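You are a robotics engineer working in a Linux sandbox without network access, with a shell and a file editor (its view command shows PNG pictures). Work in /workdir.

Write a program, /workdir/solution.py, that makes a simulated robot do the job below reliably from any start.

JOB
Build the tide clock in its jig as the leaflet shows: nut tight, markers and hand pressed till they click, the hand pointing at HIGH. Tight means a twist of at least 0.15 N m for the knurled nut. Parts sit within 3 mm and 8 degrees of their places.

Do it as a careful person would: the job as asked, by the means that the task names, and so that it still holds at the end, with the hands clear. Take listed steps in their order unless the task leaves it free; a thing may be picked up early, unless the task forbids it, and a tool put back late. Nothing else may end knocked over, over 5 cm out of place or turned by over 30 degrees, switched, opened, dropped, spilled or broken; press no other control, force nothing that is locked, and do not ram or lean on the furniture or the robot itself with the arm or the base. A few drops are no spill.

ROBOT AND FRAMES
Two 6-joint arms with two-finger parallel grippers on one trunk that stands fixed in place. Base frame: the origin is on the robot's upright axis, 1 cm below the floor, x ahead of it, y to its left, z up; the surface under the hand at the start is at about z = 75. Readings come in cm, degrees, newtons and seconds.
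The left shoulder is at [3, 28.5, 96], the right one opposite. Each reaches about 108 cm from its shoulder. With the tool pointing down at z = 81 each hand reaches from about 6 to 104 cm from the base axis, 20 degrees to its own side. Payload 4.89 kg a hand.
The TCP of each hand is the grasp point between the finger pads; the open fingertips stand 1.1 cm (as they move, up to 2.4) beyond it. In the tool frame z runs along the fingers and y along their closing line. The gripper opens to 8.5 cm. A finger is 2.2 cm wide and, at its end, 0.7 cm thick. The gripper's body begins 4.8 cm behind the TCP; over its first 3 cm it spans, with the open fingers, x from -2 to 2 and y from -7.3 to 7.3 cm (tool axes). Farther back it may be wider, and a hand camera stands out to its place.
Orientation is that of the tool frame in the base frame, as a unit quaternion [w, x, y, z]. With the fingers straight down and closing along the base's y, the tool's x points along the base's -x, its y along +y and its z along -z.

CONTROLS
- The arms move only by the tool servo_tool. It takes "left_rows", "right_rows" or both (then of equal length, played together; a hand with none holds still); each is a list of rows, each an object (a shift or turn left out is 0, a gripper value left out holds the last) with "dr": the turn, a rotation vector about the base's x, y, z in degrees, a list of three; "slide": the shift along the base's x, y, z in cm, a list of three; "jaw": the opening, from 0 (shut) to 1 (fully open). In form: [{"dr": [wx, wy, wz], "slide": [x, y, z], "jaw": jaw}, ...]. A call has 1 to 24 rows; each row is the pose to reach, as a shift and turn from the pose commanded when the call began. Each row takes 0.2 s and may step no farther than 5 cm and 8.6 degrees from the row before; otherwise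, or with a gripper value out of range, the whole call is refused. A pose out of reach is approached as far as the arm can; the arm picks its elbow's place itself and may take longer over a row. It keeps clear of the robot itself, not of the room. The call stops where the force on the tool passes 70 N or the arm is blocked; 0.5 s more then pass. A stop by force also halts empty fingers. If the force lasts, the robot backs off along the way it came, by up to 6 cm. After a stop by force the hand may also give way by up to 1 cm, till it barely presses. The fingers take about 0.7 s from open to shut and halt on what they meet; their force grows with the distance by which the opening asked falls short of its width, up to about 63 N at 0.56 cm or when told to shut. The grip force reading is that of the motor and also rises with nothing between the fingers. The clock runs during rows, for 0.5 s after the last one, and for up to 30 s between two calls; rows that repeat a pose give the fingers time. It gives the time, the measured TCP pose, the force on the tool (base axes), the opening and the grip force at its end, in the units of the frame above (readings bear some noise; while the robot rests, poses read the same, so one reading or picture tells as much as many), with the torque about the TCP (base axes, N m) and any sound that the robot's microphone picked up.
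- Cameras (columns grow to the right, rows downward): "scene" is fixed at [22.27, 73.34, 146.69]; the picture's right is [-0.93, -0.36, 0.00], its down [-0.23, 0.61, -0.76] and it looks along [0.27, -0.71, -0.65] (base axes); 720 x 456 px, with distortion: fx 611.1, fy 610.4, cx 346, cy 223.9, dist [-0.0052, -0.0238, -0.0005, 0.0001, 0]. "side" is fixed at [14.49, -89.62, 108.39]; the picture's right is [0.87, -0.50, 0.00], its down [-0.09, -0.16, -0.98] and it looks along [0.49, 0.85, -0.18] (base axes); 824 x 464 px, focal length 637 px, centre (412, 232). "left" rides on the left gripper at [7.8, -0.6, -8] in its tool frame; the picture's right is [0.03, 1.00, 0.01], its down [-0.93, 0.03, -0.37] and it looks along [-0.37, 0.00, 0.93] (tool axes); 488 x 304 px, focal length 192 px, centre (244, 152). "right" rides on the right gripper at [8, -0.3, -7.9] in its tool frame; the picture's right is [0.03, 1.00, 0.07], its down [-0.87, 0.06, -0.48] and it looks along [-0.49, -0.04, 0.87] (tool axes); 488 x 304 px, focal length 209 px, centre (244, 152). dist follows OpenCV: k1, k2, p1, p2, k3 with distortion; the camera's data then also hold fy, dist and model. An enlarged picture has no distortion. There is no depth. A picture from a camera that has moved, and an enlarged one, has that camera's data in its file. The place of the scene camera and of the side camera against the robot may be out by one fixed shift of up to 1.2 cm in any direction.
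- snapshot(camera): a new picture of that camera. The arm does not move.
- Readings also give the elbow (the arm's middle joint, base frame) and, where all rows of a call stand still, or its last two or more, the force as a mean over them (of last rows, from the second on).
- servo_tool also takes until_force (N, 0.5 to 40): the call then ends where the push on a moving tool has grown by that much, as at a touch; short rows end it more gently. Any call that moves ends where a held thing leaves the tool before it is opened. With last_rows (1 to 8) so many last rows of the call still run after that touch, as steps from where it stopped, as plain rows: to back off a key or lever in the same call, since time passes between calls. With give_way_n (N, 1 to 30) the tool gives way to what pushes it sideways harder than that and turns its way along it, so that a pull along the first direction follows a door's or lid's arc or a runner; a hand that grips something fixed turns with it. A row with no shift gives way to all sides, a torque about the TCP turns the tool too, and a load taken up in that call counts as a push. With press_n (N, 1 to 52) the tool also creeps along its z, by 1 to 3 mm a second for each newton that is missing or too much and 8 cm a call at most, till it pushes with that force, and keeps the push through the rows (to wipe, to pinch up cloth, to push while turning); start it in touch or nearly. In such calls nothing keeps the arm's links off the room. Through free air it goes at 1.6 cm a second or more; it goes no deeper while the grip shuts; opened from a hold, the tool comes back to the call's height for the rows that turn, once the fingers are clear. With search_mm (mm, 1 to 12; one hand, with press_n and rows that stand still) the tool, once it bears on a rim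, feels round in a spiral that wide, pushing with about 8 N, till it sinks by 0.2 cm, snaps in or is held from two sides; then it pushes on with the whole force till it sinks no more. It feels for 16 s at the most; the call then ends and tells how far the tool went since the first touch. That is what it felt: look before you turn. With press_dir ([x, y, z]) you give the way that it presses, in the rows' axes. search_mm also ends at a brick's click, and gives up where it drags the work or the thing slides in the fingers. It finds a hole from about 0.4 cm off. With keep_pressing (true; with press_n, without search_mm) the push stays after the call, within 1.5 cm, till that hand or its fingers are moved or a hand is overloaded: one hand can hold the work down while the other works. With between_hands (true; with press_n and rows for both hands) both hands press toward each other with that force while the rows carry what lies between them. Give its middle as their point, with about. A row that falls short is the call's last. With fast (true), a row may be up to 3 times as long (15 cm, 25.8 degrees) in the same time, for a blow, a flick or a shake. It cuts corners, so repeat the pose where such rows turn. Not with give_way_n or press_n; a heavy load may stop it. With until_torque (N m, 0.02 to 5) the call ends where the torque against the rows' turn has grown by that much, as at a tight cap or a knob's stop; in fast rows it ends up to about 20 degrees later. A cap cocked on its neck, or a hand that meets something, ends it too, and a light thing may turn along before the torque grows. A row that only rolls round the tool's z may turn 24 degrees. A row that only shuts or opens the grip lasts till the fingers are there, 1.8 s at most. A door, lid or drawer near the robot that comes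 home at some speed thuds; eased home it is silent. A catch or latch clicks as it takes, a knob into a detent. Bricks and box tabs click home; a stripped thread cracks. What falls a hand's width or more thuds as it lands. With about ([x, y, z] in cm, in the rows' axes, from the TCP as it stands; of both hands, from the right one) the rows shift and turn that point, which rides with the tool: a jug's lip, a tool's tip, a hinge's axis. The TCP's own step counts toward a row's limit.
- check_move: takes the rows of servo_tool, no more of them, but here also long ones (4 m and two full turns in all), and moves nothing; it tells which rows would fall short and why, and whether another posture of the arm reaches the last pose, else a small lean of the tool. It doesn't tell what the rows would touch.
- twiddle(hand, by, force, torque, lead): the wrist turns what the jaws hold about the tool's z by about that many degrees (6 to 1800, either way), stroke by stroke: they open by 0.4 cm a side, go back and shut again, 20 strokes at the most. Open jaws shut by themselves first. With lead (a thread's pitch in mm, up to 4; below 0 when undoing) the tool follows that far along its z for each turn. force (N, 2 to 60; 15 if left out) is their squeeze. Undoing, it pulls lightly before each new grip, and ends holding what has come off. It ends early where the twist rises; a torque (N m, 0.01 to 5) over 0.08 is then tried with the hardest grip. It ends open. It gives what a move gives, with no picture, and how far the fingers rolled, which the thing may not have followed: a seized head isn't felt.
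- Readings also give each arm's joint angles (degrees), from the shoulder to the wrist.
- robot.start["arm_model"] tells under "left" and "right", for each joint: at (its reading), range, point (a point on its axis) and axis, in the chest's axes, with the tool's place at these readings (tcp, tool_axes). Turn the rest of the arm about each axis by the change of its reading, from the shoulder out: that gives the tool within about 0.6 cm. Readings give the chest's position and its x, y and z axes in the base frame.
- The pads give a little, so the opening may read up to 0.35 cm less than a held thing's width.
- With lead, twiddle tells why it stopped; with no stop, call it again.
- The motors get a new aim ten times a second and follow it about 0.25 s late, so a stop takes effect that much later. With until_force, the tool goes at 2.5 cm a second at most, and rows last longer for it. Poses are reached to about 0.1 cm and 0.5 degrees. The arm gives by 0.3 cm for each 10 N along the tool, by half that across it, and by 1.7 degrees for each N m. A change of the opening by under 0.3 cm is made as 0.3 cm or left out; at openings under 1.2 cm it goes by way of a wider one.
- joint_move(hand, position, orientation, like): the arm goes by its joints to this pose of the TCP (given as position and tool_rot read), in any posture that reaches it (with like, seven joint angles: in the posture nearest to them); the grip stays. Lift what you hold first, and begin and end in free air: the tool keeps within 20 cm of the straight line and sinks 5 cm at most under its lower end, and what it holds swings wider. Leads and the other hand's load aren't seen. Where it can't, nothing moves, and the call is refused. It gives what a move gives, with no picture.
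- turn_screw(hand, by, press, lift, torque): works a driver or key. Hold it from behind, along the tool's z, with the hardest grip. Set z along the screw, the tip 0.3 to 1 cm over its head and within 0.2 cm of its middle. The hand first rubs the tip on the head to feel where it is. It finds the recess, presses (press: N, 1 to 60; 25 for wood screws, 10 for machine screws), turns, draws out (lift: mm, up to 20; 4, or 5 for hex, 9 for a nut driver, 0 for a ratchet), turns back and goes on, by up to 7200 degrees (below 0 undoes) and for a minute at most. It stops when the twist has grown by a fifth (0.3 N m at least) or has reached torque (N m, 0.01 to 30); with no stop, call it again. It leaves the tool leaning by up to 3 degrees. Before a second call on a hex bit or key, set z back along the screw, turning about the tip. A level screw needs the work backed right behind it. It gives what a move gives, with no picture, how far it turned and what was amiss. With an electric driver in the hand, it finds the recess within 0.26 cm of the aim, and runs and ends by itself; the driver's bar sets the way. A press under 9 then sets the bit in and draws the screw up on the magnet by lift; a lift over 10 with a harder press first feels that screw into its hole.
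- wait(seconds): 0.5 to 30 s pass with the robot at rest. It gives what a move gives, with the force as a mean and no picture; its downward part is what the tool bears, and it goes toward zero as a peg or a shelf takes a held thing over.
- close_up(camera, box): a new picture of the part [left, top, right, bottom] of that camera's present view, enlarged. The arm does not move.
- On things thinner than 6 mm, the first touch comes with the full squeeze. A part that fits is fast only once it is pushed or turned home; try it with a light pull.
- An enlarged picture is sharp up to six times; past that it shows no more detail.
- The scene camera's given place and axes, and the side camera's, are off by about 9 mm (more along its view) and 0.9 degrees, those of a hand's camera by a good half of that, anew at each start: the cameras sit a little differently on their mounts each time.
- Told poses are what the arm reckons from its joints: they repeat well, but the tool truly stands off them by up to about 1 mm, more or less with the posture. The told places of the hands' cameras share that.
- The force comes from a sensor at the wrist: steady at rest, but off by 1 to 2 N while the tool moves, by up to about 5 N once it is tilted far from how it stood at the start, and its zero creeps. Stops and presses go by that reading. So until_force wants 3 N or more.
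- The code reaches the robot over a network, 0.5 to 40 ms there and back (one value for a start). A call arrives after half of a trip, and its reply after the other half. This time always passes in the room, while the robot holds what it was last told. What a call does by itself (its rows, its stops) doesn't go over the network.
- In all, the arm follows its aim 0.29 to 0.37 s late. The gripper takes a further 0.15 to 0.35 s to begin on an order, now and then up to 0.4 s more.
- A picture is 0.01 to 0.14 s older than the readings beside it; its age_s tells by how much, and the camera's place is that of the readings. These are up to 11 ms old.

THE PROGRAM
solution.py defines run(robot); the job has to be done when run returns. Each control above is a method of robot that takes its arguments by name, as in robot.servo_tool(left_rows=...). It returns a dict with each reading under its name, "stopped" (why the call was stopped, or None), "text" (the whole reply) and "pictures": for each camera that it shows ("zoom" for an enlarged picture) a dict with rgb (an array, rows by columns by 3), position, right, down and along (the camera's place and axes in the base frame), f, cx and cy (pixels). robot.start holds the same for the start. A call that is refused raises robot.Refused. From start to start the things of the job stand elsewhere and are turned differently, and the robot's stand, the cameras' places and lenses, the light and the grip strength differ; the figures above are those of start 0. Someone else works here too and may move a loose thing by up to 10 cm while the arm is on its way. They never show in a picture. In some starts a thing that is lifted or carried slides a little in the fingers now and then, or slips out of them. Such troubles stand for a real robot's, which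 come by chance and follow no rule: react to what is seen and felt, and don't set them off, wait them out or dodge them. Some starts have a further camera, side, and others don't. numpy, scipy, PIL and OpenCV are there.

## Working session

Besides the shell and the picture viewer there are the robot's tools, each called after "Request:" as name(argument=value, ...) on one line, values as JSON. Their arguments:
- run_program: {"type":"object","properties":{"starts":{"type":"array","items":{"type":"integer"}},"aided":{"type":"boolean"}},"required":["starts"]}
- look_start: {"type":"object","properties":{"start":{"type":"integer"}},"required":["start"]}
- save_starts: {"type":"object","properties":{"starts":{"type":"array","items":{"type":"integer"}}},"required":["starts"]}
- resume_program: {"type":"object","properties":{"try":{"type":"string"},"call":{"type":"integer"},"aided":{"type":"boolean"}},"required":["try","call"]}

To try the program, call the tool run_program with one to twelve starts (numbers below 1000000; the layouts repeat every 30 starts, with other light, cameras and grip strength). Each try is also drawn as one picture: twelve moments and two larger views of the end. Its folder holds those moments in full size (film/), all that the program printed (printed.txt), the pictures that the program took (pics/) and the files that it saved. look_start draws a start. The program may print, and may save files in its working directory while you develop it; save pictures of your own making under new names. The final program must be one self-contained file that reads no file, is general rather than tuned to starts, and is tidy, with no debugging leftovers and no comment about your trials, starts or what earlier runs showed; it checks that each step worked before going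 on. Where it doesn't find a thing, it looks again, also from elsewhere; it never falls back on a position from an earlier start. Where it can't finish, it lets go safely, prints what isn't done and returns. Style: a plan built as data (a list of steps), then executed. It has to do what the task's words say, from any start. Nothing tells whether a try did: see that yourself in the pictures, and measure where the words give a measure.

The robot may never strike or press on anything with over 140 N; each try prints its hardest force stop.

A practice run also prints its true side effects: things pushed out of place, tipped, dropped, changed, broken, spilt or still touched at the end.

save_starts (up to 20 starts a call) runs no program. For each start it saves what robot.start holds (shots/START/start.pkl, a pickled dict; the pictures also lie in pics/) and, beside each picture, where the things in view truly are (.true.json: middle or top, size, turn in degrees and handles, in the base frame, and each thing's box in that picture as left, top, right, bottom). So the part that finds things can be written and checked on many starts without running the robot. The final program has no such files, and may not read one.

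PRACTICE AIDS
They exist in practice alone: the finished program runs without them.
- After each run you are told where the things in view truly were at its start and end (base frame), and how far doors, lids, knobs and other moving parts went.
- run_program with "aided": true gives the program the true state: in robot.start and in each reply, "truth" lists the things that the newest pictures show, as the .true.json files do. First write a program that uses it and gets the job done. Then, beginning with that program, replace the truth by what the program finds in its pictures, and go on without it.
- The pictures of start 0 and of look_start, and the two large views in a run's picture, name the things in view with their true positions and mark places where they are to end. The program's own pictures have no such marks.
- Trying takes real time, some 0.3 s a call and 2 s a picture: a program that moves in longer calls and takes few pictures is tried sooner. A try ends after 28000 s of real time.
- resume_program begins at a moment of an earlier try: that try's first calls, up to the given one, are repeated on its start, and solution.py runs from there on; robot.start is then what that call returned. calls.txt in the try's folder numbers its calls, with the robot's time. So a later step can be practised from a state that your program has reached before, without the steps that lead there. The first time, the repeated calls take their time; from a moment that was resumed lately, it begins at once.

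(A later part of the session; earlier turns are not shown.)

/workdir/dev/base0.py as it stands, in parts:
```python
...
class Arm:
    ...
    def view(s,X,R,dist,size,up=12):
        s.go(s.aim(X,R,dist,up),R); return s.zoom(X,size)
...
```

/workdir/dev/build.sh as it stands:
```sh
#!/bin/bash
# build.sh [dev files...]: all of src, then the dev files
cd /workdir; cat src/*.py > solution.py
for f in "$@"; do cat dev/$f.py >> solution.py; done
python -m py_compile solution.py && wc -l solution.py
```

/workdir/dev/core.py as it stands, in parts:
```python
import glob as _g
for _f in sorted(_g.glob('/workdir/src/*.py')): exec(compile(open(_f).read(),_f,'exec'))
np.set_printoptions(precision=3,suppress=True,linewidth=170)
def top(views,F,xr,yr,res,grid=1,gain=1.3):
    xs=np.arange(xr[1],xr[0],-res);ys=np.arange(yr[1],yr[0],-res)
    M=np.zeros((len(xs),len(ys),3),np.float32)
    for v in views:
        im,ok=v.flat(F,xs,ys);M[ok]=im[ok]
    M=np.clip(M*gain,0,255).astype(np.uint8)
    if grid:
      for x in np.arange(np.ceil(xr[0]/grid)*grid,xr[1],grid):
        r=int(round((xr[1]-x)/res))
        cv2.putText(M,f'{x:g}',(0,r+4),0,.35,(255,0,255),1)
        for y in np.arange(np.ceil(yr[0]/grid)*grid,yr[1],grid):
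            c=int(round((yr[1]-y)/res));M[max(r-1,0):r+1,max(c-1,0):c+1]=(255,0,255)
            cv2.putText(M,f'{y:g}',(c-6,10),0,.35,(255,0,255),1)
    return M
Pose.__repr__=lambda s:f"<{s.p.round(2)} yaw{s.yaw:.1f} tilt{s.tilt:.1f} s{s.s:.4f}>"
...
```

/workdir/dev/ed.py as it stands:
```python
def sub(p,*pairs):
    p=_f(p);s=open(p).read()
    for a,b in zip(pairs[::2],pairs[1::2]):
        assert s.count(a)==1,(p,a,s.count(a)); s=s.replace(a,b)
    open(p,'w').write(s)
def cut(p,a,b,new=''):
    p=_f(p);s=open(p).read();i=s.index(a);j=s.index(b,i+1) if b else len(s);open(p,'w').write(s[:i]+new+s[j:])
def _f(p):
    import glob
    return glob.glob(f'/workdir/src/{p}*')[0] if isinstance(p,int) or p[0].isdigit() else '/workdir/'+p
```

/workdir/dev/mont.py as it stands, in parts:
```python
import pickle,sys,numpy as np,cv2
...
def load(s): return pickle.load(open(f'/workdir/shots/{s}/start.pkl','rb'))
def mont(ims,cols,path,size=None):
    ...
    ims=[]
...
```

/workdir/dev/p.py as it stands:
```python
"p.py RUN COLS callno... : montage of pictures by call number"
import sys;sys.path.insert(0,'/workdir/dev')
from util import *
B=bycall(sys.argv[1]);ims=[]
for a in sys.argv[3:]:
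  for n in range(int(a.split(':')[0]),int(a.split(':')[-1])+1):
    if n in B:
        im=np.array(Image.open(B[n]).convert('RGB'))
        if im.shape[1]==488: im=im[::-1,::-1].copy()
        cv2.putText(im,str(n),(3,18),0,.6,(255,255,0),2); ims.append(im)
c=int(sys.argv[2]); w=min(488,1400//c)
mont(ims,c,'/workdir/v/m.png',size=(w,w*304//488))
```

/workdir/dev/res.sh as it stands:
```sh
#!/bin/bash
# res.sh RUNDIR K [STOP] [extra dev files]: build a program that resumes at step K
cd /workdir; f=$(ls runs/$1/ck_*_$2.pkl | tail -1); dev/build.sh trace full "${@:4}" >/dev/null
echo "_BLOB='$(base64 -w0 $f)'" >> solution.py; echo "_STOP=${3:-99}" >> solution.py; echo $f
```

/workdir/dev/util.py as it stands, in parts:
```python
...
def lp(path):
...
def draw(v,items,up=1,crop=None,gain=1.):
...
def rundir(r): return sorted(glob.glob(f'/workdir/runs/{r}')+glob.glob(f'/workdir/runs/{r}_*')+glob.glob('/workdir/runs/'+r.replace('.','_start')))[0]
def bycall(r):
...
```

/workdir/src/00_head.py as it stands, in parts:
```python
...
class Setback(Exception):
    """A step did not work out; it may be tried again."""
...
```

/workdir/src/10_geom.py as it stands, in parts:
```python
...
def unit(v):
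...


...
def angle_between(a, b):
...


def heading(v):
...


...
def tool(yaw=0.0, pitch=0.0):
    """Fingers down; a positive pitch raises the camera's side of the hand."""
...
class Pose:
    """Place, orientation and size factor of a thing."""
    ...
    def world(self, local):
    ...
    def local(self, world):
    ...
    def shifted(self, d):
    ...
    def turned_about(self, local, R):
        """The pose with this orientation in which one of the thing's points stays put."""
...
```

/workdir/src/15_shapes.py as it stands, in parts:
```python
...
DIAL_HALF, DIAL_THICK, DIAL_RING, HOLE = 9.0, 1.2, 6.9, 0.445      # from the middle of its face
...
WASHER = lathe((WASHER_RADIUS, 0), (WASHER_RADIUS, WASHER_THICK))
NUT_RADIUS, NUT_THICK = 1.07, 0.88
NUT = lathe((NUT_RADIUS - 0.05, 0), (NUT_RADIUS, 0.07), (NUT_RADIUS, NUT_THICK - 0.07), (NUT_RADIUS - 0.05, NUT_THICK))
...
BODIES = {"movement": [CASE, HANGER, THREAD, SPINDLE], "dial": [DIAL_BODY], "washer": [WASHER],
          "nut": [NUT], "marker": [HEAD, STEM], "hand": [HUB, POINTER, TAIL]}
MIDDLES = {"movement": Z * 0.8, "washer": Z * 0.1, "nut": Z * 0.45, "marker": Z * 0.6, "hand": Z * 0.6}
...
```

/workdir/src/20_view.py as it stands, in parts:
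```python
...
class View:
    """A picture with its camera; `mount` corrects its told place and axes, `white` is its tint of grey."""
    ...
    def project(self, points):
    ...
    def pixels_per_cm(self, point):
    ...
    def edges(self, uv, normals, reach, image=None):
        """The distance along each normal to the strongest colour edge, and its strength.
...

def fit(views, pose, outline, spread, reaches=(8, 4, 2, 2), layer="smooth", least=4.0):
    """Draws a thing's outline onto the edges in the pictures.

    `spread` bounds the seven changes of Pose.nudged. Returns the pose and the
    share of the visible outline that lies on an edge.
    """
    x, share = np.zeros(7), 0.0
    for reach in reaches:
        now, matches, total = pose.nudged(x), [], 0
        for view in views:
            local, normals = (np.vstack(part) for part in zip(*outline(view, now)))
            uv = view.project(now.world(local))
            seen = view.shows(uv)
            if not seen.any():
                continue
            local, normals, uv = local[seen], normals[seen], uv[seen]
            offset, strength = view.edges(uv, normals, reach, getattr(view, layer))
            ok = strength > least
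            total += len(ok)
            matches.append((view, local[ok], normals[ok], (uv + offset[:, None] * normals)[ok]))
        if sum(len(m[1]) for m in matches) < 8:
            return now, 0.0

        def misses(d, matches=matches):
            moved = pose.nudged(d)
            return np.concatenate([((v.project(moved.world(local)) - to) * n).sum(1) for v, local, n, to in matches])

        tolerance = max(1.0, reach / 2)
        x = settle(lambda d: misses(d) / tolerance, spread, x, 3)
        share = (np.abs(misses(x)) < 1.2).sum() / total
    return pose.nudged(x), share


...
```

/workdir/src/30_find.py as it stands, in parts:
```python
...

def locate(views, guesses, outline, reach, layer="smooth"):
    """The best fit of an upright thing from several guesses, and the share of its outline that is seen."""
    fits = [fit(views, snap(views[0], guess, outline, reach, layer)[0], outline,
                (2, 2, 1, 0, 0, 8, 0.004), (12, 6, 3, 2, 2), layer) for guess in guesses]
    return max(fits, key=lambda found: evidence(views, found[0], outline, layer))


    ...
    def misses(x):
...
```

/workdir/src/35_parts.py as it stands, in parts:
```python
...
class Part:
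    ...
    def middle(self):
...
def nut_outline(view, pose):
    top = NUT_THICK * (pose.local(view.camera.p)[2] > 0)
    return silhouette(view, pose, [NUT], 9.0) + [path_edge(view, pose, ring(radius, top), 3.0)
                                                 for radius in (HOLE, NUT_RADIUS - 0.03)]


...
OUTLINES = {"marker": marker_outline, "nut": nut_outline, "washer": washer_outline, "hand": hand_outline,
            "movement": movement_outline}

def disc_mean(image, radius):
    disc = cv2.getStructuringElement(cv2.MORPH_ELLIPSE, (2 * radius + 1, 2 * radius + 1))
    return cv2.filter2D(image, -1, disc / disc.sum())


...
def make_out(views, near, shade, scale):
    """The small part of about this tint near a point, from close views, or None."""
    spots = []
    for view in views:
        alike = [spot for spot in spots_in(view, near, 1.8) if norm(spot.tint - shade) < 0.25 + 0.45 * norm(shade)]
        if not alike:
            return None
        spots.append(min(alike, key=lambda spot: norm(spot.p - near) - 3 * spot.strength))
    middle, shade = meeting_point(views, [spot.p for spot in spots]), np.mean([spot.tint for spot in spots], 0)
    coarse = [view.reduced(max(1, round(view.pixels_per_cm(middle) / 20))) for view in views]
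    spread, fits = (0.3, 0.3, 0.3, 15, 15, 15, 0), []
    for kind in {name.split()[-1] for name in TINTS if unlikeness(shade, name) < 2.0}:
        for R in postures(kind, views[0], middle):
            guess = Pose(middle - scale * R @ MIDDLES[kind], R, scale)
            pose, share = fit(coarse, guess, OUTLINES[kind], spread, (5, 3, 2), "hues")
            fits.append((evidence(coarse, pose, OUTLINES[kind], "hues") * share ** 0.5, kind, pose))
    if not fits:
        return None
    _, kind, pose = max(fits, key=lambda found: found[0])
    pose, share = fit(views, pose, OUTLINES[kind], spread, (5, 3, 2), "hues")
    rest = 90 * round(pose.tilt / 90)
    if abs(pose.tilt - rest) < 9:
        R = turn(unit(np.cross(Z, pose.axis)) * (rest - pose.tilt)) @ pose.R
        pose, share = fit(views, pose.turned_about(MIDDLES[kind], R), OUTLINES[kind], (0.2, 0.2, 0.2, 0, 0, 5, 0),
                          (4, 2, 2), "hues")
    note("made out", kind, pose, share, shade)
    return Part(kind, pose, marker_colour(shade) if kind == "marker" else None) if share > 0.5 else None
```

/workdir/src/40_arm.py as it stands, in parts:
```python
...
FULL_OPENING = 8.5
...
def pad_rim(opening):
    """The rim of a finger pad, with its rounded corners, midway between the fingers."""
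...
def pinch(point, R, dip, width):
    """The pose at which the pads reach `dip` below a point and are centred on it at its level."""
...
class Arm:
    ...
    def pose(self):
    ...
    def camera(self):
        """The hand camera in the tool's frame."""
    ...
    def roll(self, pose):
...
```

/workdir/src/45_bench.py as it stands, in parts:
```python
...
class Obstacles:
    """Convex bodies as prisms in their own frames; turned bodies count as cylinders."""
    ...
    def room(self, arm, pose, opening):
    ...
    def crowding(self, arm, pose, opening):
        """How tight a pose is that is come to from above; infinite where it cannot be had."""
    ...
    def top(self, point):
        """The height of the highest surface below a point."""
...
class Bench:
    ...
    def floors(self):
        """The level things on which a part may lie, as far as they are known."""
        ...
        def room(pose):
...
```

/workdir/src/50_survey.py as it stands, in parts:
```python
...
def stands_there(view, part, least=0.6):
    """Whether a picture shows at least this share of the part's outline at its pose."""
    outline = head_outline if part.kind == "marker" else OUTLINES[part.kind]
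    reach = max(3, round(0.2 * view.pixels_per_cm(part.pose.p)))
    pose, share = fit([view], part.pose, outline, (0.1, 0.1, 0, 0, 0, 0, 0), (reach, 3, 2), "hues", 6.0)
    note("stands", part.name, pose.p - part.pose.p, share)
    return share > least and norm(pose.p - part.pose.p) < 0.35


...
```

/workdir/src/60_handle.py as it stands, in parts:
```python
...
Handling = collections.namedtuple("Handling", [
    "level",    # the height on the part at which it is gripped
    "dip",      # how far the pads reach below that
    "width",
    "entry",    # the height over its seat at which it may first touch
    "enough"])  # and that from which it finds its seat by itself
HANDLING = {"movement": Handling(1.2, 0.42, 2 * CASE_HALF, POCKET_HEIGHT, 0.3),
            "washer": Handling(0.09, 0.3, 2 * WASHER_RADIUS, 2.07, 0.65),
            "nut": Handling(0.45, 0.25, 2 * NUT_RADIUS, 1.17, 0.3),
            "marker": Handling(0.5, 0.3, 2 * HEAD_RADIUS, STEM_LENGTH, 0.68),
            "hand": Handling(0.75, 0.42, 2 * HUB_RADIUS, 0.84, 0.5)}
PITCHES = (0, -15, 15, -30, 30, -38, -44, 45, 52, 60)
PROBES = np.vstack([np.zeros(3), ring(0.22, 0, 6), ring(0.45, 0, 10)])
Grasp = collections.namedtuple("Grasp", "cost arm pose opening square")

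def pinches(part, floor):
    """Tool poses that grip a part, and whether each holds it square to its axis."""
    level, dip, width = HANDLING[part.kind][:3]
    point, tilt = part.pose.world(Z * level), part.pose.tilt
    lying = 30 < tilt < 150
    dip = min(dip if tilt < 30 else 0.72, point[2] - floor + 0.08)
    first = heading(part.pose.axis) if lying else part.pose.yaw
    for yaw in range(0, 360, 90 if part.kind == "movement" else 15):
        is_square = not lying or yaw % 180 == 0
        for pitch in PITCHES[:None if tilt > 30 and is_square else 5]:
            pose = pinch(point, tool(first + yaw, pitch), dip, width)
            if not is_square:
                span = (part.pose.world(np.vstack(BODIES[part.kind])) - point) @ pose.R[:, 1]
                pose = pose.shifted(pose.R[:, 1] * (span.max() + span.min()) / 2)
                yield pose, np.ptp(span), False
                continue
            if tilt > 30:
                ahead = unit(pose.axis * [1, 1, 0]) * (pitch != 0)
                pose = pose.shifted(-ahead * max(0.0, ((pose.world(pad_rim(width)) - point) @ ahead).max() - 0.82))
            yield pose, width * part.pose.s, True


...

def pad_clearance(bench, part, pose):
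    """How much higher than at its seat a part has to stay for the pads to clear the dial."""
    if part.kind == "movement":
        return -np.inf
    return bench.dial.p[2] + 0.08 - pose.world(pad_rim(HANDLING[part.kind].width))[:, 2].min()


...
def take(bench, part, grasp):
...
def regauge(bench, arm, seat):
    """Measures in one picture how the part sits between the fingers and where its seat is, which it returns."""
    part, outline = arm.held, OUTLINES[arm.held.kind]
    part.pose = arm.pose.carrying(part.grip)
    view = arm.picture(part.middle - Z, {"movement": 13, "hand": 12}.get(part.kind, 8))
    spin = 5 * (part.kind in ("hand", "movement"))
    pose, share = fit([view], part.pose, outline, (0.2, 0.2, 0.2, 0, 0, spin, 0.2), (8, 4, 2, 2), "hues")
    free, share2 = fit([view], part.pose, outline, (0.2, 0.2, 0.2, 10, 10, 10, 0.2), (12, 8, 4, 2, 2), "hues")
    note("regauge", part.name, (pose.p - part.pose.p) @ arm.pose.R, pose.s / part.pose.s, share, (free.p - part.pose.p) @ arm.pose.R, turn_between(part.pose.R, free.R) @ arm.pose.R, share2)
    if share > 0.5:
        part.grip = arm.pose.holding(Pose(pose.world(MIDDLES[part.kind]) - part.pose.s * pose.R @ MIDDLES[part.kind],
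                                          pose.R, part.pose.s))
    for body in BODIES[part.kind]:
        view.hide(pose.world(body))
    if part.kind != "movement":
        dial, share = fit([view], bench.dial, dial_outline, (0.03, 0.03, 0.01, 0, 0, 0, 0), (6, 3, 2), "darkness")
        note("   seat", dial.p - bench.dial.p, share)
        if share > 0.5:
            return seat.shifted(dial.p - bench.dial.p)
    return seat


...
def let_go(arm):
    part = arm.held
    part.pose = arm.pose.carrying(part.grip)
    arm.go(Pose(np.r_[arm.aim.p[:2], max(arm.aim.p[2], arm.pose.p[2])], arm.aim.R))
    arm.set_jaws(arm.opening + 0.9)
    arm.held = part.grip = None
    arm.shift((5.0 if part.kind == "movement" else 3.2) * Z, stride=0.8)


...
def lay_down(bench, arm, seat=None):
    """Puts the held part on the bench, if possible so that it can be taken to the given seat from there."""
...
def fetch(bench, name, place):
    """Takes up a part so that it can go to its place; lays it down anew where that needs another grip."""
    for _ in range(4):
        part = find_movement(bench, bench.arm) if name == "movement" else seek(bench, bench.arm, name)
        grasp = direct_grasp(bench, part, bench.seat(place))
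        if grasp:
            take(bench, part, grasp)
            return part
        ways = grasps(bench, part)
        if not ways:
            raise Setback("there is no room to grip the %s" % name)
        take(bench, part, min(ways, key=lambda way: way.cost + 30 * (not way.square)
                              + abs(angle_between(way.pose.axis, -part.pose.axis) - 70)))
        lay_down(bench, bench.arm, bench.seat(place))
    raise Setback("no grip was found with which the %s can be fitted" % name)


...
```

```bash
cd /workdir && cat > dev/l.sh <<'EOF'
#!/bin/bash
# l.sh RUN [from [to [width]]]: notes of a run
f=$(ls /workdir/runs/${1/./_start}/log.txt /workdir/runs/$1_*/log.txt 2>/dev/null | head -1)
awk -v a=${2:-0} -v b=${3:-99999} '{n=substr($1,2)+0; if ($1!~/^#/ || (n>=a && n<=b)) print}' $f | grep -E "${ALL:+.|}"'twiddle|!!|heard|cpu|\. check|^#[0-9]+ +[a-zA-Z]|^[^#]' | grep -v -e CHECKP -e '\. pic' | sed -e 's/ s[01]\.[0-9]*>/>/g' -e "s/{'hand.*lead': 1.0}//" -e 's/  */ /g' | cut -c1-${4:-170}
EOF
dev/l.sh 016 0 300 | grep -v 'stands.*marker'
```

```text
#156 STEP put the washer on
#156 take washer <[55.48 -9.27 76.27] yaw0.0 tilt0.0> right <[55.48 -9.27 78.46] yaw-165.0 tilt180.0> -6.477 3.054 True
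#159 stands washer [ 0.05 -0. 0. ] 0.583
#161 gripped 1.990 1.954
#162 bring washer <[59.8 8.01 81.1 ] yaw-148.5 tilt179.9> 13.863
#165 regauge washer [-0.04 0.03 -0.03] 1.023 0.844 [-0.04 0.03 -0.03] [-0.2 0.32 -0.66] 0.876
#165 seat [ 0.03 -0. -0. ] 0.887
#173 felt [0. 0. 0.] [0. 0. 0.] 0.308 0.272 [-0.4 0.4 -0.2]
#179 stands washer [-0.02 -0.05 0. ] 0.855
#179 STEP screw the nut tight
#185 made out nut <[41.95 -1.94 75.08] yaw1.5 tilt10.1> 0.547 [ 0.21 -0.88]
#185 take nut <[41.95 -1.94 75.08] yaw1.5 tilt10.1> right <[42.23 -1.66 77.77] yaw-133.5 tilt150.0> 23.766 3.170 True
#188 stands nut [0.09 0.04 0. ] 0.490
#190 gripped 2.070 2.070
#191 lay down nut <[42.3 -6.59 74.97] yaw-14.9 tilt0.1>
#203 made out nut <[42.27 -6.62 75.09] yaw9.1 tilt0.0> 0.463 [ 0.21 -0.9 ]
#218 made out nut <[42.27 -6.65 75.11] yaw12.6 tilt0.0> 0.463 [ 0.21 -0.89]
#251 made out nut <[42.26 -6.63 75.1 ] yaw-5.9 tilt0.0> 0.475 [ 0.21 -0.89]
#260 made out marker <[66.56 17.49 78.22] yaw-36.6 tilt101.2> 0.248 [ 0.16 -0.41]
#281 made out nut <[66.28 17.78 78.4 ] yaw-30.6 tilt90.0> 0.215 [ 0.16 -0.4 ]
#290 made out nut <[42.26 -6.63 75.12] yaw5.8 tilt0.0> 0.459 [ 0.21 -0.88]
#299 made out nut <[65.62 17.39 77.99] yaw106.4 tilt90.0> 0.213 [ 0.16 -0.4 ]
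 File "solution.py", line 2071, in run
 persist(b,*step)
 ~~~~~~~^^^^^^^^^
 File "solution.py", line 2008, in persist
 raise Setback(setback) from None
<run_path>.Setback: no nut was found
```

```bash
cd /workdir && cat >> dev/core.py <<'EOF'
import pickle as _pk
class _R:
    def check_move(s,**k): return {'text':'every row is in reach'}
def ck(run,k):
    from util import rundir
    class U(_pk.Unpickler):
        def persistent_load(s,k): return _R() if k=='robot' else globals()[k]
    b=U(open(_g.glob(f'{rundir(run)}/ck_*_{k}.pkl')[0],'rb')).load()['bench']
    return b
_B={}
def view_of(run,n,arm):
    from util import bycall,lp
    if run not in _B: _B[run]=bycall(run)
    return View(lp(_B[run][n]),arm.mount,arm.white)
EOF
cat > dev/g12.py <<'EOF'
from util import *
from core import *
b=ck('016',4);V=[view_of('016',n,b.right) for n in (200,203)]
P=Pose([42.27,-6.62,75.0],None,b.scale);ims=[]
for layer in('hues','smooth'):
    p,sh=fit(V,P,nut_outline,(.3,.3,.3,10,10,0,.1),(5,3,2),layer);print(p,sh)
for v in V:
    ims.append(draw(v,[(p,nut_outline(v,p))],4,(p.p+.4*Z,3)))
    for loc,n in nut_outline(v,p):
        for layer in('hues','smooth'):
            o,s=v.edges(v.project(p.world(loc)),n,4,getattr(v,layer));print(layer,np.round(o[::4],1))
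mont(ims,2,'/workdir/v/m.png')
EOF
cd dev; python g12.py
```

```text
<[42.28 -6.61 74.91] yaw-0.0 tilt1.3 s1.0155> 0.7440476190476191
<[42.3  -6.59 74.83] yaw-0.0 tilt1.6 s1.0185> 0.8541666666666666
hues [-0.3  0.8  1.1  1.   0.3 -1.1 -1.8 -1.3  0.1]
smooth [-1.3 -0.2  0.2 -0.3 -1.3 -1.1 -1.2 -1.2 -1.2]
hues [-1.4 -1.2 -2.9 -2.2 -2.2 -2.5 -3.3 -2.6 -1.6 -1.5]
smooth [-0.9 -0.9 -0.8 -0.8 -1.2 -1.5 -1.9 -0.7 -1.2 -1.1]
hues [ 1.6  1.6  1.8  1.7  1.7  1.8  2.5  1.5  0.8  0.2  0.2 -0.3  0.1  1.1  1.3  1.4  0.8  0.4  0.8  1.   1.1  1.3  1.4  1.5]
smooth [ 0.4  0.4  0.6  0.4  0.6  0.5  1.   0.5  0.5  0.1  0.1 -0.3 -0.1 -0.4 -0.1 -0.1  0.  -0.5 -0.2  0.3  0.1  0.2  0.4  0.5]
hues [-0.3 -0.1  0.5  0.5  1.1 -0.2 -1.3 -1.7 -0.2]
smooth [-1.  -0.9 -0.2  0.2 -0.3 -0.1 -1.1 -1.5 -1.4]
hues [ 0.2  0.2  0.6 -1.5 -1.5 -2.  -1.1 -1.6 -2.2 -2.4]
smooth [-1.8 -1.8 -1.6 -1.  -1.1 -0.7 -0.3 -0.8 -1.1 -1.4]
hues [ 0.7  0.9  0.5  0.1  0.3  0.2  0.7  0.7  0.9  1.   1.2 -0.   1.5 -0.9 -1.3 -1.6 -2.  -1.7  0.4  1.9  1.4  1.4  1.1  1.9]
smooth [-0.1  0.  -0.3 -0.9 -0.6 -0.4  0.1 -0.   0.2  0.5  0.6  1.3  1.   1.2  0.7  0.7  0.4  0.4  0.1  0.2  0.2  0.3 -0.1  0.5]
```

View /workdir/v/m.png

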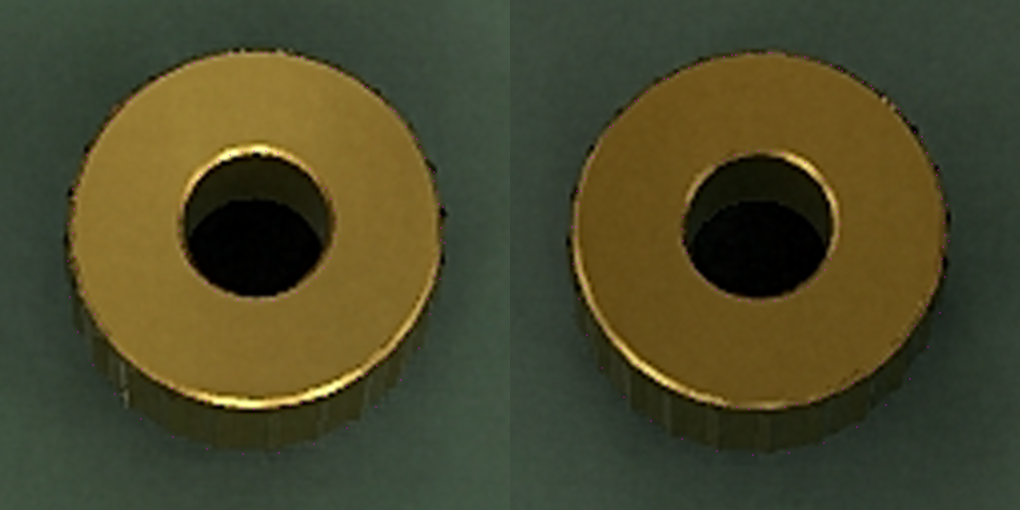

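```bash
cd /workdir/dev && python - <<'EOF'
from ed import *
sub(15,"NUT_RADIUS, NUT_THICK = 1.07, 0.88","NUT_RADIUS, NUT_THICK = 1.1, 0.8")
sub(35,'''    top = NUT_THICK * (pose.local(view.camera.p)[2] > 0)''','''    top = NUT_THICK - 0.03 if pose.local(view.camera.p)[2] > 0 else 0.03''',
"(HOLE, NUT_RADIUS - 0.03)","(HOLE - 0.02, NUT_RADIUS - 0.02)",
'''def disc_mean(''','''def fit_part(views, kind, pose, spread, reaches, outline=None):
    """Metal parts show best by their brightness, the others by their hue."""
    layer = "smooth" if kind in ("nut", "washer") else "hues"
    return fit(views, pose, outline or OUTLINES[kind], spread, reaches, layer)


def disc_mean(''',
'fit(coarse, guess, OUTLINES[kind], spread, (5, 3, 2), "hues")','fit_part(coarse, kind, guess, spread, (5, 3, 2))',
'fit(views, pose, OUTLINES[kind], spread, (5, 3, 2), "hues")','fit_part(views, kind, pose, spread, (5, 3, 2))',
'''fit(views, pose.turned_about(MIDDLES[kind], R), OUTLINES[kind], (0.2, 0.2, 0.2, 0, 0, 5, 0),
                          (4, 2, 2), "hues")''','''fit_part(views, kind, pose.turned_about(MIDDLES[kind], R), (0.2, 0.2, 0.2, 0, 0, 5, 0), (4, 3, 3))''')
sub(20,"(np.abs(misses(x)) < 1.2).sum()","(np.abs(misses(x)) < max(1.2, 0.04 * views[0].pixels_per_cm(pose.p))).sum()",
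', layer="smooth", least=4.0):',', layer="smooth"):',"strength > least","strength > 4.5")
sub(50,'fit([view], part.pose, outline, (0.1, 0.1, 0, 0, 0, 0, 0), (reach, 3, 2), "hues", 6.0)','fit_part([view], part.kind, part.pose, (0.1, 0.1, 0, 0, 0, 0, 0), (reach, 3, 2), outline)',
'head_outline if part.kind == "marker" else OUTLINES[part.kind]','head_outline if part.kind == "marker" else None')
sub(60,'fit([view], part.pose, outline, (0.2, 0.2, 0.2, 0, 0, spin, 0.2), (8, 4, 2, 2), "hues")','fit_part([view], part.kind, part.pose, (0.2, 0.2, 0.2, 0, 0, spin, 0.2), (8, 4, 2, 2))',
'fit([view], part.pose, outline, (0.2, 0.2, 0.2, 10, 10, 10, 0.2), (12, 8, 4, 2, 2), "hues")','fit_part([view], part.kind, part.pose, (0.2, 0.2, 0.2, 10, 10, 10, 0.2), (12, 8, 4, 2, 2))',
"    part, outline = arm.held, OUTLINES[arm.held.kind]","    part = arm.held",'Handling(0.45, 0.25, 2 * NUT','Handling(0.42, 0.25, 2 * NUT')
EOF
cd ..; echo 'ATTEMPTS=2' > dev/a2.py; dev/res.sh 016_start0 4 99 a2
```

```text
runs/016_start0/ck_179_4.pkl
```

Request:
resume_program(try="016_start0", call=179)

```text
start 0: the program ran to its end; ended at 532 s after 113 calls; force stops 0; side effects: none; picture: runs/017_start0/film.png
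truly, at the start (base frame, cm): clock movement middle [39.4, 19.2, 77.3], turned 13.0 degrees; tide dial middle [58.3, 31.4, 79.7], turned -14.0 degrees; dial washer middle [55.5, -9.3, 76.4], turned -176.0 degrees; sea glass marker middle [58.5, -22.4, 76.7], turned -84.0 degrees; sea glass marker middle [51.9, -21.8, 76.2], turned 117.0 degrees; sea glass marker middle [64.5, -29.4, 75.8], turned -3.0 degrees; sea glass marker middle [64.3, -14.8, 76.7], turned -51.0 degrees; sea glass marker middle [68.7, -15.6, 76.7], turned -166.0 degrees; sea glass marker middle [69.1, -4.2, 75.8], turned 69.0 degrees; sea glass marker middle [56.2, -15.4, 76.2], turned 2.0 degrees; sea glass marker middle [67.2, -24.0, 76.7], turned -150.0 degrees; sea glass marker middle [69.4, -11.4, 76.7], turned 20.0 degrees; sea glass marker middle [68.0, -19.8, 76.7], turned -25.0 degrees; sea glass marker middle [60.7, -9.9, 76.7], turned -138.0 degrees; sea glass marker middle [63.6, -19.0, 76.7], turned 121.0 degrees; knurled nut middle [41.9, -2.0, 75.4], turned 170.0 degrees
truly, at the end (base frame, cm): clock movement middle [61.0, 8.1, 78.5], turned -88.0 degrees; tide dial middle [59.8, 8.1, 78.3], turned -88.0 degrees; dial washer middle [59.8, 8.1, 78.9], turned -162.0 degrees; sea glass marker middle [66.5, 8.3, 79.0], turned -141.0 degrees; sea glass marker middle [51.6, -20.9, 76.2], turned 112.0 degrees; sea glass marker middle [64.5, -29.4, 75.8], turned -3.0 degrees; sea glass marker middle [64.3, -14.8, 76.7], turned -51.0 degrees; sea glass marker middle [68.7, -15.6, 76.7], turned -166.0 degrees; sea glass marker middle [69.1, -4.2, 75.8], turned 69.0 degrees; sea glass marker middle [56.7, -15.3, 76.2], turned 3.0 degrees; sea glass marker middle [67.2, -24.0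, 76.7], turned -150.0 degrees; sea glass marker middle [69.4, -11.4, 76.7], turned 20.0 degrees; sea glass marker middle [60.1, 1.4, 79.0], turned -38.0 degrees; sea glass marker middle [60.7, -9.9, 76.7], turned -138.0 degrees; sea glass marker middle [63.6, -19.0, 76.7], turned 121.0 degrees; knurled nut middle [59.8, 8.0, 79.5], turned 68.0 degrees
press the brown marker in at 6 o'clock: there is no room to grip the brown marker
press the brown marker in at 6 o'clock: there is no room to grip the brown marker
Traceback (most recent call last):
  File "solution.py", line 2076, in run
    persist(b,*step)
    ~~~~~~~^^^^^^^^^
  File "solution.py", line 2013, in persist
    raise Setback(setback) from None
<run_path>.Setback: there is no room to grip the brown marker
```

```bash
cd /workdir && dev/l.sh 017; ALL=1 dev/l.sh 017 222 252 110 | grep '\. t'
```

```text
#179 STEP screw the nut tight
#185 made out nut <[41.89 -2.02 75.03] yaw-1.5 tilt0.0> 0.876 [ 0.21 -0.87]
#185 take nut <[41.89 -2.02 75.03] yaw-1.5 tilt0.0> right <[41.89 -2.02 77.59] yaw-151.5 tilt180.0> -2.179 3.228 True
#188 stands nut [0. 0.02 0. ] 0.952
#190 gripped 2.110 2.128
#191 bring nut <[59.79 8. 82.23] yaw-148.6 tilt179.9> 3.518
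#194 regauge nut [ 0.01 -0.03 0. ] 1.027 0.864 [ 0.03 -0.02 0.02] [ 1. 4.01 -2.8 ] 0.864
#194 seat [-0.02 -0.02 -0.01] 0.890
#201 felt [0. 0. 0.] [-0.04 0.03 0. ] 0.020 -0.250 [-2. -0.9 6.9]
#203 . t316.8 twiddle R[59.86 8.04 82.06] F[-0.7 -0.7 -1.2] T[ 0.09 -0.11 0.01] w3.16 g0.0 {'fingers rolled': 1050.0, 'strokes': 7}
#206 . t386.6 twiddle R[59.79 8.06 81.73] F[-0.1 0. -1. ] T[-0.01 -0.02 -0.01] w3.16 g0.1 {'fingers rolled': 1050.0, 'strokes': 7}
#209 . t417.6 twiddle R[59.8 8.12 81.72] F[-0.3 -0.4 -0.9] T[ 0.05 -0.05 0. ] w3.16 g0.1 {'stopped': 'the twist at the wrist rose to the torque asked for', 'fingers rolle
#217 dial measured right <[59.76 8.09 78.79] yaw2.3 tilt0.2> 0.966
#220 stands nut [0.08 0.08 0. ] 0.880
#220 STEP press the blue marker in at 12 o'clock
#220 take blue marker <[ 58.46 -22.41 76.46] yaw0.0 tilt0.0> right <[ 58.46 -22.41 79.07] yaw-90.0 tilt180.0> 0.132 2.745 True
#223 stands blue marker [0.03 0.06 0. ] 1.000
#225 gripped 1.640 1.645
#226 bring blue marker <[66.39 8.34 81.41] yaw-147.5 tilt180.0> 9.676
#229 regauge blue marker [0.01 0.03 0.01] 0.985 0.907 [-0.01 0.03 -0.01] [-0.17 -3.88 0.89] 1.000
#229 seat [-0. 0.06 0.01] 1.000
#235 felt [0. 0. 0.] [-0.03 -0.02 0. ] 0.088 -0.142 [-0.1 -0.2 4.8]
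#241 proud 0.133
#244 . t465.4 R[66.5 8.39 82.53] F[-2.5 -2.9 13.7] T[-0.01 -0.01 0.01] w0.0 g52.9 {'heard': 'snap'}
#245 pressed 0.013
#246 STEP press the white marker in at 3 o'clock
#246 take white marker <[ 68. -19.77 76.46] yaw0.0 tilt0.0> right <[ 68. -19.77 79.07] yaw-135.0 tilt180.0> -0.294 2.745 True
#249 stands white marker [-0.04 0.06 0. ] 1.000
#251 gripped 1.600 1.645
#252 bring white marker <[60.01 1.41 81.37] yaw-147.6 tilt179.7> 10.502
#255 regauge white marker [-0.02 -0.04 -0.01] 0.996 0.897 [-0.02 -0.04 -0.01] [-0.24 1.23 -1.76] 0.868
#255 seat [ 0.06 -0. 0.01] 0.816
#260 felt [0. 0. 0.] [0. 0. 0.] 0.086 -0.069 [-0.2 0.2 3.7]
#266 proud 0.130
#268 . t498.1 R[60.06 1.43 82.53] F[-3. -1.2 9.2] T[-0.05 -0.1 0. ] w0.0 g52.4 {'heard': 'snap'}
#269 pressed -0.000
#270 STEP press the brown marker in at 6 o'clock
#276 made out hand <[51.55 -4.19 74.84] yaw-171.4 tilt0.0> 0.891 [ 0.86 -0.47]
#282 made out marker <[ 56.73 -15.5 76.16] yaw3.1 tilt90.0> 0.935 [ 0.51 -0.28]
#282 SETBACK press the brown marker in at 6 o'clock there is no room to grip the brown marker
#290 made out marker <[ 56.73 -15.5 76.13] yaw3.3 tilt90.0> 0.936 [ 0.51 -0.27]
#290 SETBACK press the brown marker in at 6 o'clock there is no room to grip the brown marker
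#292 Traceback (most recent call last):
 File "solution.py", line 2076, in run
 persist(b,*step)
 ~~~~~~~^^^^^^^^^
 File "solution.py", line 2013, in persist
 raise Setback(setback) from None
<run_path>.Setback: there is no room to grip the brown marker
#222 . t434.4 R[ 58.42 -22.44 82.08] F[-0.3 -0.7 -1.9] T[ 0.07 -0.06 0.01] w2.73 g0.1 
#224 . t437.8 {'until_force': 4} R[ 58.47 -22.46 79.07] F[-1. 0. -1.4] T[-0.02 -0.16 0. ] w2.73 g0.1 
#225 . t439.8 R[ 58.47 -22.46 79.08] F[-0.6 -0.1 -1.6] T[ 0. -0.11 0. ] w1.64 g35.8 
#226 . t442.1 R[ 58.4 -22.43 82.23] F[-0.2 -1.7 -2. ] T[ 0.23 -0.03 -0.01] w1.64 g35.0 
#228 . t444.9 R[66.39 8.32 84.59] F[ 0. -0.6 -1.5] T[ 0.06 0. -0.02] w1.64 g35.9 
#230 . t447.0 R[66.43 8.36 83.29] F[-0.5 -1.1 -1.2] T[ 0.12 -0.07 -0.01] w1.64 g35.0 
#231 . t448.4 R[66.4 8.43 82.7 ] F[-0.6 -0.8 -1.2] T[ 0.09 -0.1 0.02] w1.64 g35.1 
#232 . t450.1 R[66.44 8.43 82. ] F[-0.8 -1.2 -0.5] T[ 0.09 -0.13 0.01] w1.64 g35.4 
#233 . t451.3 R[66.44 8.42 81.67] F[ 0.2 -0.7 -0.7] T[ 0.07 0.02 -0.01] w1.64 g35.5 
#234 . t452.5 R[66.44 8.41 81.52] F[-2.2 -1.7 4.5] T[ 0.13 -0.21 0.01] w1.64 g35.5 
#235 . t453.5 R[66.39 8.39 81.52] F[-0.7 -1. 3.6] T[ 0.13 -0.2 0.01] w1.64 g35.1 
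#236 . t454.5 R[66.39 8.39 81.53] F[-1.5 -1. 0.2] T[ 0.13 -0.22 0.01] w1.64 g35.5 
#237 . t455.7 R[66.39 8.39 81.53] F[-1.2 -1.1 -0.3] T[ 0.14 -0.18 -0.01] w2.57 g0.0 
#238 . t457.6 R[66.36 8.38 84.73] F[-1.1 -0.8 -1.1] T[ 0.09 -0.17 0. ] w2.57 g0.1 
#240 . t459.2 R[66.36 8.38 84.72] F[-1.2 -0.3 -1.3] T[ 0.04 -0.17 0. ] w0.0 g50.6 
#241 . t462.3 {'until_force': 4} R[66.44 8.42 82.68] F[-0.7 -1. 0.1] T[ 0.11 -0.07 0.01] w0.0 g52.5 {'stopped'
#242 . t463.4 R[66.46 8.44 82.66] F[-1. -1.1 4.7] T[ 0.07 -0.06 0. ] w0.0 g53.0 
#243 . t464.4 R[66.51 8.43 82.62] F[-1.9 -2. 9.2] T[ 0.03 -0.03 -0.01] w0.0 g52.9 
#244 . t465.4 R[66.5 8.39 82.53] F[-2.5 -2.9 13.7] T[-0.01 -0.01 0.01] w0.0 g52.9 {'heard': 'snap'}
#245 . t466.4 R[66.49 8.39 82.56] F[-1.2 -0.5 -0.2] T[ 0.03 -0.1 0. ] w0.0 g53.0 
#246 . t467.4 R[66.47 8.35 85.52] F[-0.4 -1. -1. ] T[ 0.14 -0.07 -0.01] w0.0 g50.2 
#248 . t471.0 R[ 68. -19.84 82.08] F[-0.7 -1.1 -1.1] T[ 0.15 -0.1 -0.02] w2.81 g0.0 
#250 . t474.4 {'until_force': 4} R[ 68.03 -19.82 79.03] F[-0.4 -0.3 -1.3] T[ 0.03 -0.06 -0.01] w2.81 g0.1 
#251 . t476.0 R[ 68.01 -19.82 79.04] F[-1.3 -0.6 -1.4] T[ 0.07 -0.19 0.01] w1.6 g34.5 
#252 . t478.2 R[ 67.97 -19.83 82.24] F[-0.9 -0.5 -0.8] T[ 0.05 -0.13 -0.02] w1.6 g34.4 
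```

```bash
cd /workdir/dev && python - <<'EOF'
from ed import *
cut(60,"def pinches(","def pad_clearance(",'''def square_pinches(part, floor):
    """Tool poses that close squarely across a part's axis, with the width that they meet."""
    level, dip, width = HANDLING[part.kind][:3]
    point, tilt = part.pose.world(Z * level), part.pose.tilt
    dip = min(dip if tilt < 30 else 0.72, point[2] - floor + 0.08)
    if 30 < tilt < 150:
        yaws = heading(part.pose.axis) + np.array([0, 180])
    else:
        yaws = part.pose.yaw + np.arange(0, 360, 90 if part.kind == "movement" else 15)
    for yaw, pitch in itertools.product(yaws, SLIGHT_PITCHES + STEEP_PITCHES * (tilt > 30)):
        pose = pinch(point, tool(yaw, pitch), dip, width)
        if tilt > 30 and pitch:
            # The pads' leading corner will be their lowest once the part is turned: hold it back.
            ahead = unit(pose.axis * [1, 1, 0])
            pose = pose.shifted(ahead * min(0.0, 0.82 - ((pose.world(pad_rim(width)) - point) @ ahead).max()))
        yield pose, width * part.pose.s


def makeshift_pinches(part, floor):
    """Tool poses that close on a part's body from any side, to get it out of a corner."""
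    body = part.pose.world(np.vstack(BODIES[part.kind][:1 + (part.kind == "marker")])) - part.middle
    dip = min(0.38, part.middle[2] - floor + 0.08)
    for yaw, pitch, slide in itertools.product(range(0, 360, 15), (0, -25, 25), (0, -0.7, 0.7)):
        R = tool(heading(part.pose.axis) + yaw, pitch)
        span = body @ R[:, 1]
        point = part.middle + R[:, 1] * (span.max() + span.min()) / 2 + slide * np.cross(R[:, 1], Z)
        yield pinch(point, R, dip, np.ptp(span)), np.ptp(span)


def grasps(bench, part, pinches=square_pinches):
    """The ways to take a part, the easiest first."""
    obstacles, litter, found = bench.obstacles(part), bench.litter(), []
    floor = Obstacles(bench.floors()).top(part.middle + 0.3 * Z)
    for (pose, width), arm in itertools.product(pinches(part, floor), bench.rig.arms):
        for play in (1.1, 0.6):
            opening = min(width + play, FULL_OPENING)
            cost = obstacles.crowding(arm, pose, opening)
            if cost < np.inf:
                cost += (25 * max(0.0, 0.3 - litter.room(arm, pose, opening)) - 10 * play + abs(arm.roll(pose)) / 60
                         + (part.pose.tilt < 30) * angle_between(pose.axis, -Z) + 60 * (arm is not bench.arm))
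                found.append(Grasp(cost, arm, pose, opening, pinches is square_pinches))
                break
    return sorted(found, key=lambda grasp: grasp.cost)


def interim_grasp(bench, part):
    """A grasp to lay a part down anew with: a square one that can turn it over, or else one on its ends."""
    ways = grasps(bench, part)
    if ways:
        return min(ways, key=lambda way: way.cost + 2 * max(90, angle_between(way.pose.axis, -part.pose.axis)))
    ways = grasps(bench, part, makeshift_pinches)
    if ways:
        return min(ways, key=lambda way: way.cost - 60 * (way.pose.R[:, 1] @ part.pose.axis) ** 2)
    raise Setback("there is no room to grip the %s" % part.name)


''')
sub(60,"PITCHES = (0, -15, 15, -30, 30, -38, -44, 45, 52, 60)","SLIGHT_PITCHES, STEEP_PITCHES = (0, -15, 15, -30, 30), (-38, -44, 45, 52, 60)",
"STEEP_PITCHES * (tilt > 30)","(STEEP_PITCHES if tilt > 30 else ())")
cut(60,"        ways = grasps(bench, part)\n        if not","        lay_down(bench, bench.arm","        take(bench, part, interim_grasp(bench, part))\n")
EOF
cd ..; dev/res.sh 017_start0 7 99 a2
```

```text
runs/017_start0/ck_270_7.pkl
```

Request:
resume_program(try="017_start0", call=270)

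```text
start 0: the program ran to its end; ended at 1008 s after 353 calls; force stops 0; side effects: none; picture: runs/018_start0/film.png
truly, at the start (base frame, cm): clock movement middle [39.4, 19.2, 77.3], turned 13.0 degrees; tide dial middle [58.3, 31.4, 79.7], turned -14.0 degrees; dial washer middle [55.5, -9.3, 76.4], turned -176.0 degrees; sea glass marker middle [58.5, -22.4, 76.7], turned -84.0 degrees; sea glass marker middle [51.9, -21.8, 76.2], turned 117.0 degrees; sea glass marker middle [64.5, -29.4, 75.8], turned -3.0 degrees; sea glass marker middle [64.3, -14.8, 76.7], turned -51.0 degrees; sea glass marker middle [68.7, -15.6, 76.7], turned -166.0 degrees; sea glass marker middle [69.1, -4.2, 75.8], turned 69.0 degrees; sea glass marker middle [56.2, -15.4, 76.2], turned 2.0 degrees; sea glass marker middle [67.2, -24.0, 76.7], turned -150.0 degrees; sea glass marker middle [69.4, -11.4, 76.7], turned 20.0 degrees; sea glass marker middle [68.0, -19.8, 76.7], turned -25.0 degrees; sea glass marker middle [60.7, -9.9, 76.7], turned -138.0 degrees; sea glass marker middle [63.6, -19.0, 76.7], turned 121.0 degrees; knurled nut middle [41.9, -2.0, 75.4], turned 170.0 degrees
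truly, at the end (base frame, cm): clock movement middle [61.0, 8.1, 78.5], turned -88.0 degrees; tide dial middle [59.8, 8.1, 78.3], turned -88.0 degrees; dial washer middle [59.9, 8.2, 78.9], turned -164.0 degrees; sea glass marker middle [66.5, 8.3, 79.0], turned -141.0 degrees; sea glass marker middle [63.3, 2.5, 79.0], turned 128.0 degrees; sea glass marker middle [54.2, 4.6, 79.0], turned -44.0 degrees; sea glass marker middle [59.6, 14.8, 79.0], turned -49.0 degrees; sea glass marker middle [65.7, 5.0, 79.0], turned -133.0 degrees; sea glass marker middle [56.7, 2.3, 79.0], turned -164.0 degrees; sea glass marker middle [53.2, 7.9, 79.0], turned -131.0 degrees; sea glass marker middle [63.0, 14.0, 79.0], turned -88.0 degrees; sea glass marker middle [56.3, 13.8, 79.0], turned 138.0 degrees; sea glass marker middle [60.0, 1.5, 79.0], turned -40.0 degrees; sea glass marker middle [54.0, 11.3, 79.0], turned -136.0 degrees; sea glass marker middle [65.5, 11.7, 79.0], turned 108.0 degrees; knurled nut middle [59.8, 8.1, 79.5], turned 69.0 degrees
DONE
```

```bash
cd /workdir; dev/l.sh 018 | grep -E 'STEP|made|take|regauge|felt|lay|proud|hand|!!|check' | sed 's/press the//' | cut -c1-150; python dev/p.py 018 2 600:630
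```

```text
#270 STEP  brown marker in at 6 o'clock
#276 made out hand <[51.52 -4.18 74.93] yaw-171.3 tilt0.0> 0.901 [ 0.87 -0.45]
#282 made out marker <[ 56.74 -15.48 76.11] yaw3.1 tilt90.0> 0.922 [ 0.51 -0.28]
#282 take brown marker <[ 56.74 -15.48 76.11] yaw3.1 tilt90.0> right <[ 56.46 -15.28 78.26] yaw-176.9 tilt155.0> -1.945 3.373 False
#288 lay down brown marker <[42.3 -6.59 75.79] yaw30.4 tilt89.5>
#300 made out marker <[42.32 -6.51 75.76] yaw30.3 tilt90.0> 0.968 [ 0.49 -0.24]
#300 take brown marker <[42.32 -6.51 75.76] yaw30.3 tilt90.0> right <[41.31 -4.77 77.39] yaw-59.7 tilt135.0> -2.384 2.745 True
#309 regauge brown marker [0.04 0.02 0.03] 0.987 0.849 [0.04 0.02 0.03] [-3.63 4.51 -3.78] 1.000
#313 felt [0. 0. 0.] [0. 0. 0.] 0.443 0.344 [-1.2 0.3 3.6]
#319 proud 0.110
#324 STEP  white marker in at 9 o'clock
#324 take white marker <[ 64.35 -14.79 76.46] yaw0.0 tilt0.0> right <[ 64.35 -14.79 79.07] yaw-150.0 tilt180.0> -0.637 2.745 True
#333 regauge white marker [0.01 0.01 0.01] 0.997 0.825 [0.01 0.02 0.01] [-0.52 1.32 1.45] 0.878
#339 felt [0. 0. 0.] [0. 0. 0.] 0.077 -0.170 [1.8 0.1 2.7]
#345 proud 0.111
#350 STEP  green marker in at 1 o'clock
#350 take green marker <[ 68.75 -15.57 76.46] yaw0.0 tilt0.0> right <[ 68.75 -15.57 79.07] yaw-150.0 tilt180.0> -0.650 2.745 True
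#359 regauge green marker [-0.02 -0.01 -0.01] 0.982 0.900 [-0.04 0.01 -0.03] [-1.59 -2.87 -0.47] 1.000
#365 felt [0. 0. 0.] [0. 0. 0.] 0.089 -0.128 [-0.3 -0.2 4.7]
#371 proud 0.132
#376 STEP  green marker in at 2 o'clock
#382 made out marker <[ 51.37 -20.95 76.13] yaw111.9 tilt90.0> 0.805 [-0.68 -0.6 ]
#382 take green marker <[ 51.37 -20.95 76.13] yaw111.9 tilt90.0> right <[ 53.24 -20.2 77.76] yaw-158.1 tilt135.0> -3.657 2.745 True
#392 regauge green marker [ 0.04 -0.03 0.03] 0.978 0.833 [ 0.06 -0.03 0.04] [-2.09 4.68 -2.74] 0.927
#396 felt [0. 0. 0.] [0. 0. 0.] 0.508 0.379 [ 0. -0.6 2.5]
#402 proud 0.121
#407 STEP  green marker in at 4 o'clock
#413 made out marker <[68.95 -4.03 75.76] yaw-107.7 tilt90.0> 0.991 [-0.67 -0.6 ]
#413 take green marker <[68.95 -4.03 75.76] yaw-107.7 tilt90.0> right <[68.81 -5.17 77.9 ] yaw-107.7 tilt155.0> -5.458 3.373 False
#418 lay down green marker <[42.3 -6.59 75.79] yaw-150.1 tilt90.1>
#430 made out marker <[42.12 -6.63 75.77] yaw30.0 tilt90.0> 0.959 [-0.68 -0.58]
#430 take green marker <[42.12 -6.63 75.77] yaw30.0 tilt90.0> right <[43.13 -8.37 77.39] yaw120.0 tilt135.0> -2.592 2.745 True
#440 regauge green marker [ 0.01 -0. 0.01] 0.987 0.852 [ 0.01 -0. 0.01] [-4.73 4.48 -4.03] 1.000
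#444 felt [0. 0. 0.] [0. 0. 0.] 0.457 0.356 [1.7 0.9 2.7]
#450 proud 0.110
#455 STEP  green marker in at 5 o'clock
#461 made out marker <[ 64.76 -29.33 75.68] yaw-92.7 tilt90.0> 0.990 [-0.65 -0.59]
#469 take green marker <[ 64.76 -29.33 75.68] yaw-92.7 tilt90.0> left <[ 62.88 -29.24 77.4 ] yaw177.3 tilt142.0> 59.954 2.745 True
#478 regauge green marker [-0.08 0.04 -0.07] 1.000 1.000 [-0.09 0.04 -0.08] [ 0.23 -1.75 0.02] 1.000
#482 felt [0. 0. 0.] [0. 0. 0.] 0.407 0.368 [-0.2 0. 3.2]
#488 proud 0.069
#493 STEP  aqua marker in at 7 o'clock
#493 take aqua marker <[60.7 -9.8 76.46] yaw0.0 tilt0.0> left <[60.7 -9.8 79.07] yaw90.0 tilt180.0> 0.107 2.745 True
#502 regauge aqua marker [-0.07 0.06 -0.06] 0.984 0.911 [-0.07 0.04 -0.06] [ 1.51 1.19 -4.22] 0.932
#507 felt [0. 0. 0.] [0. 0. 0.] 0.078 -0.045 [-0.1 -0.1 3.9]
#513 proud 0.050
#518 STEP  aqua marker in at 8 o'clock
#518 take aqua marker <[ 69.49 -11.36 76.46] yaw0.0 tilt0.0> left <[ 69.49 -11.36 79.07] yaw105.0 tilt180.0> 8.855 2.745 True
#527 regauge aqua marker [-0.04 0.02 -0.03] 0.987 0.953 [-0.04 0.02 -0.03] [ 0.66 1.49 -2.14] 0.905
#532 felt [0. 0. 0.] [0. 0. 0.] 0.085 -0.070 [-0.3 0.6 4. ]
#538 proud 0.029
#542 STEP  aqua marker in at 10 o'clock
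#542 take aqua marker <[ 67.25 -23.97 76.46] yaw0.0 tilt0.0> left <[ 67.25 -23.97 79.07] yaw105.0 tilt180.0> 15.408 2.745 True
#551 regauge aqua marker [-0.04 0.04 -0.03] 0.983 0.932 [-0.03 0.04 -0.03] [0.33 1.57 3.63] 0.886
#557 felt [0. 0. 0.] [0. 0. 0.] 0.059 -0.116 [-0.1 0.8 4.5]
#563 proud 0.049
#568 STEP  aqua marker in at 11 o'clock
#568 take aqua marker <[ 63.6 -18.99 76.46] yaw0.0 tilt0.0> left <[ 63.6 -18.99 79.07] yaw150.0 tilt180.0> -1.106 2.745 True
#577 regauge aqua marker [-0.05 0.03 -0.04] 0.994 0.935 [-0.08 0.03 -0.06] [-0.33 -4.93 0.16] 0.909
#582 felt [0. 0. 0.] [0. 0. 0.] 0.104 -0.021 [0.1 0.3 3.1]
#588 proud 0.058
#592 STEP  hand on, pointing at HIGH
#598 made out hand <[51.53 -4.22 75.05] yaw-170.9 tilt0.0> 0.894 [ 0.86 -0.46]
#598 take hand <[51.53 -4.22 75.05] yaw-170.9 tilt0.0> left <[51.53 -4.22 77.78] yaw84.1 tilt180.0> 1.966 2.454 True
#601 stands hand [-0.02 -0.02 0. ] 0.908
#604 bring hand <[59.8 8.09 82.75] yaw-102.6 tilt179.8> 6.543
#608 regauge hand [-0.03 0.06 -0.02] 0.945 0.968 [0.03 0.06 0.02] [ 3.79 12.83 0. ] 0.943
#614 felt [0. 0. 0.] [-0.03 0. 0. ] 0.030 -0.250 [-1.4 0. 4.8]
#618 STEP check the finished clock
#621 hand <[-0.1 -0. 1.19] yaw0.1 tilt0.0> 0.945
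```

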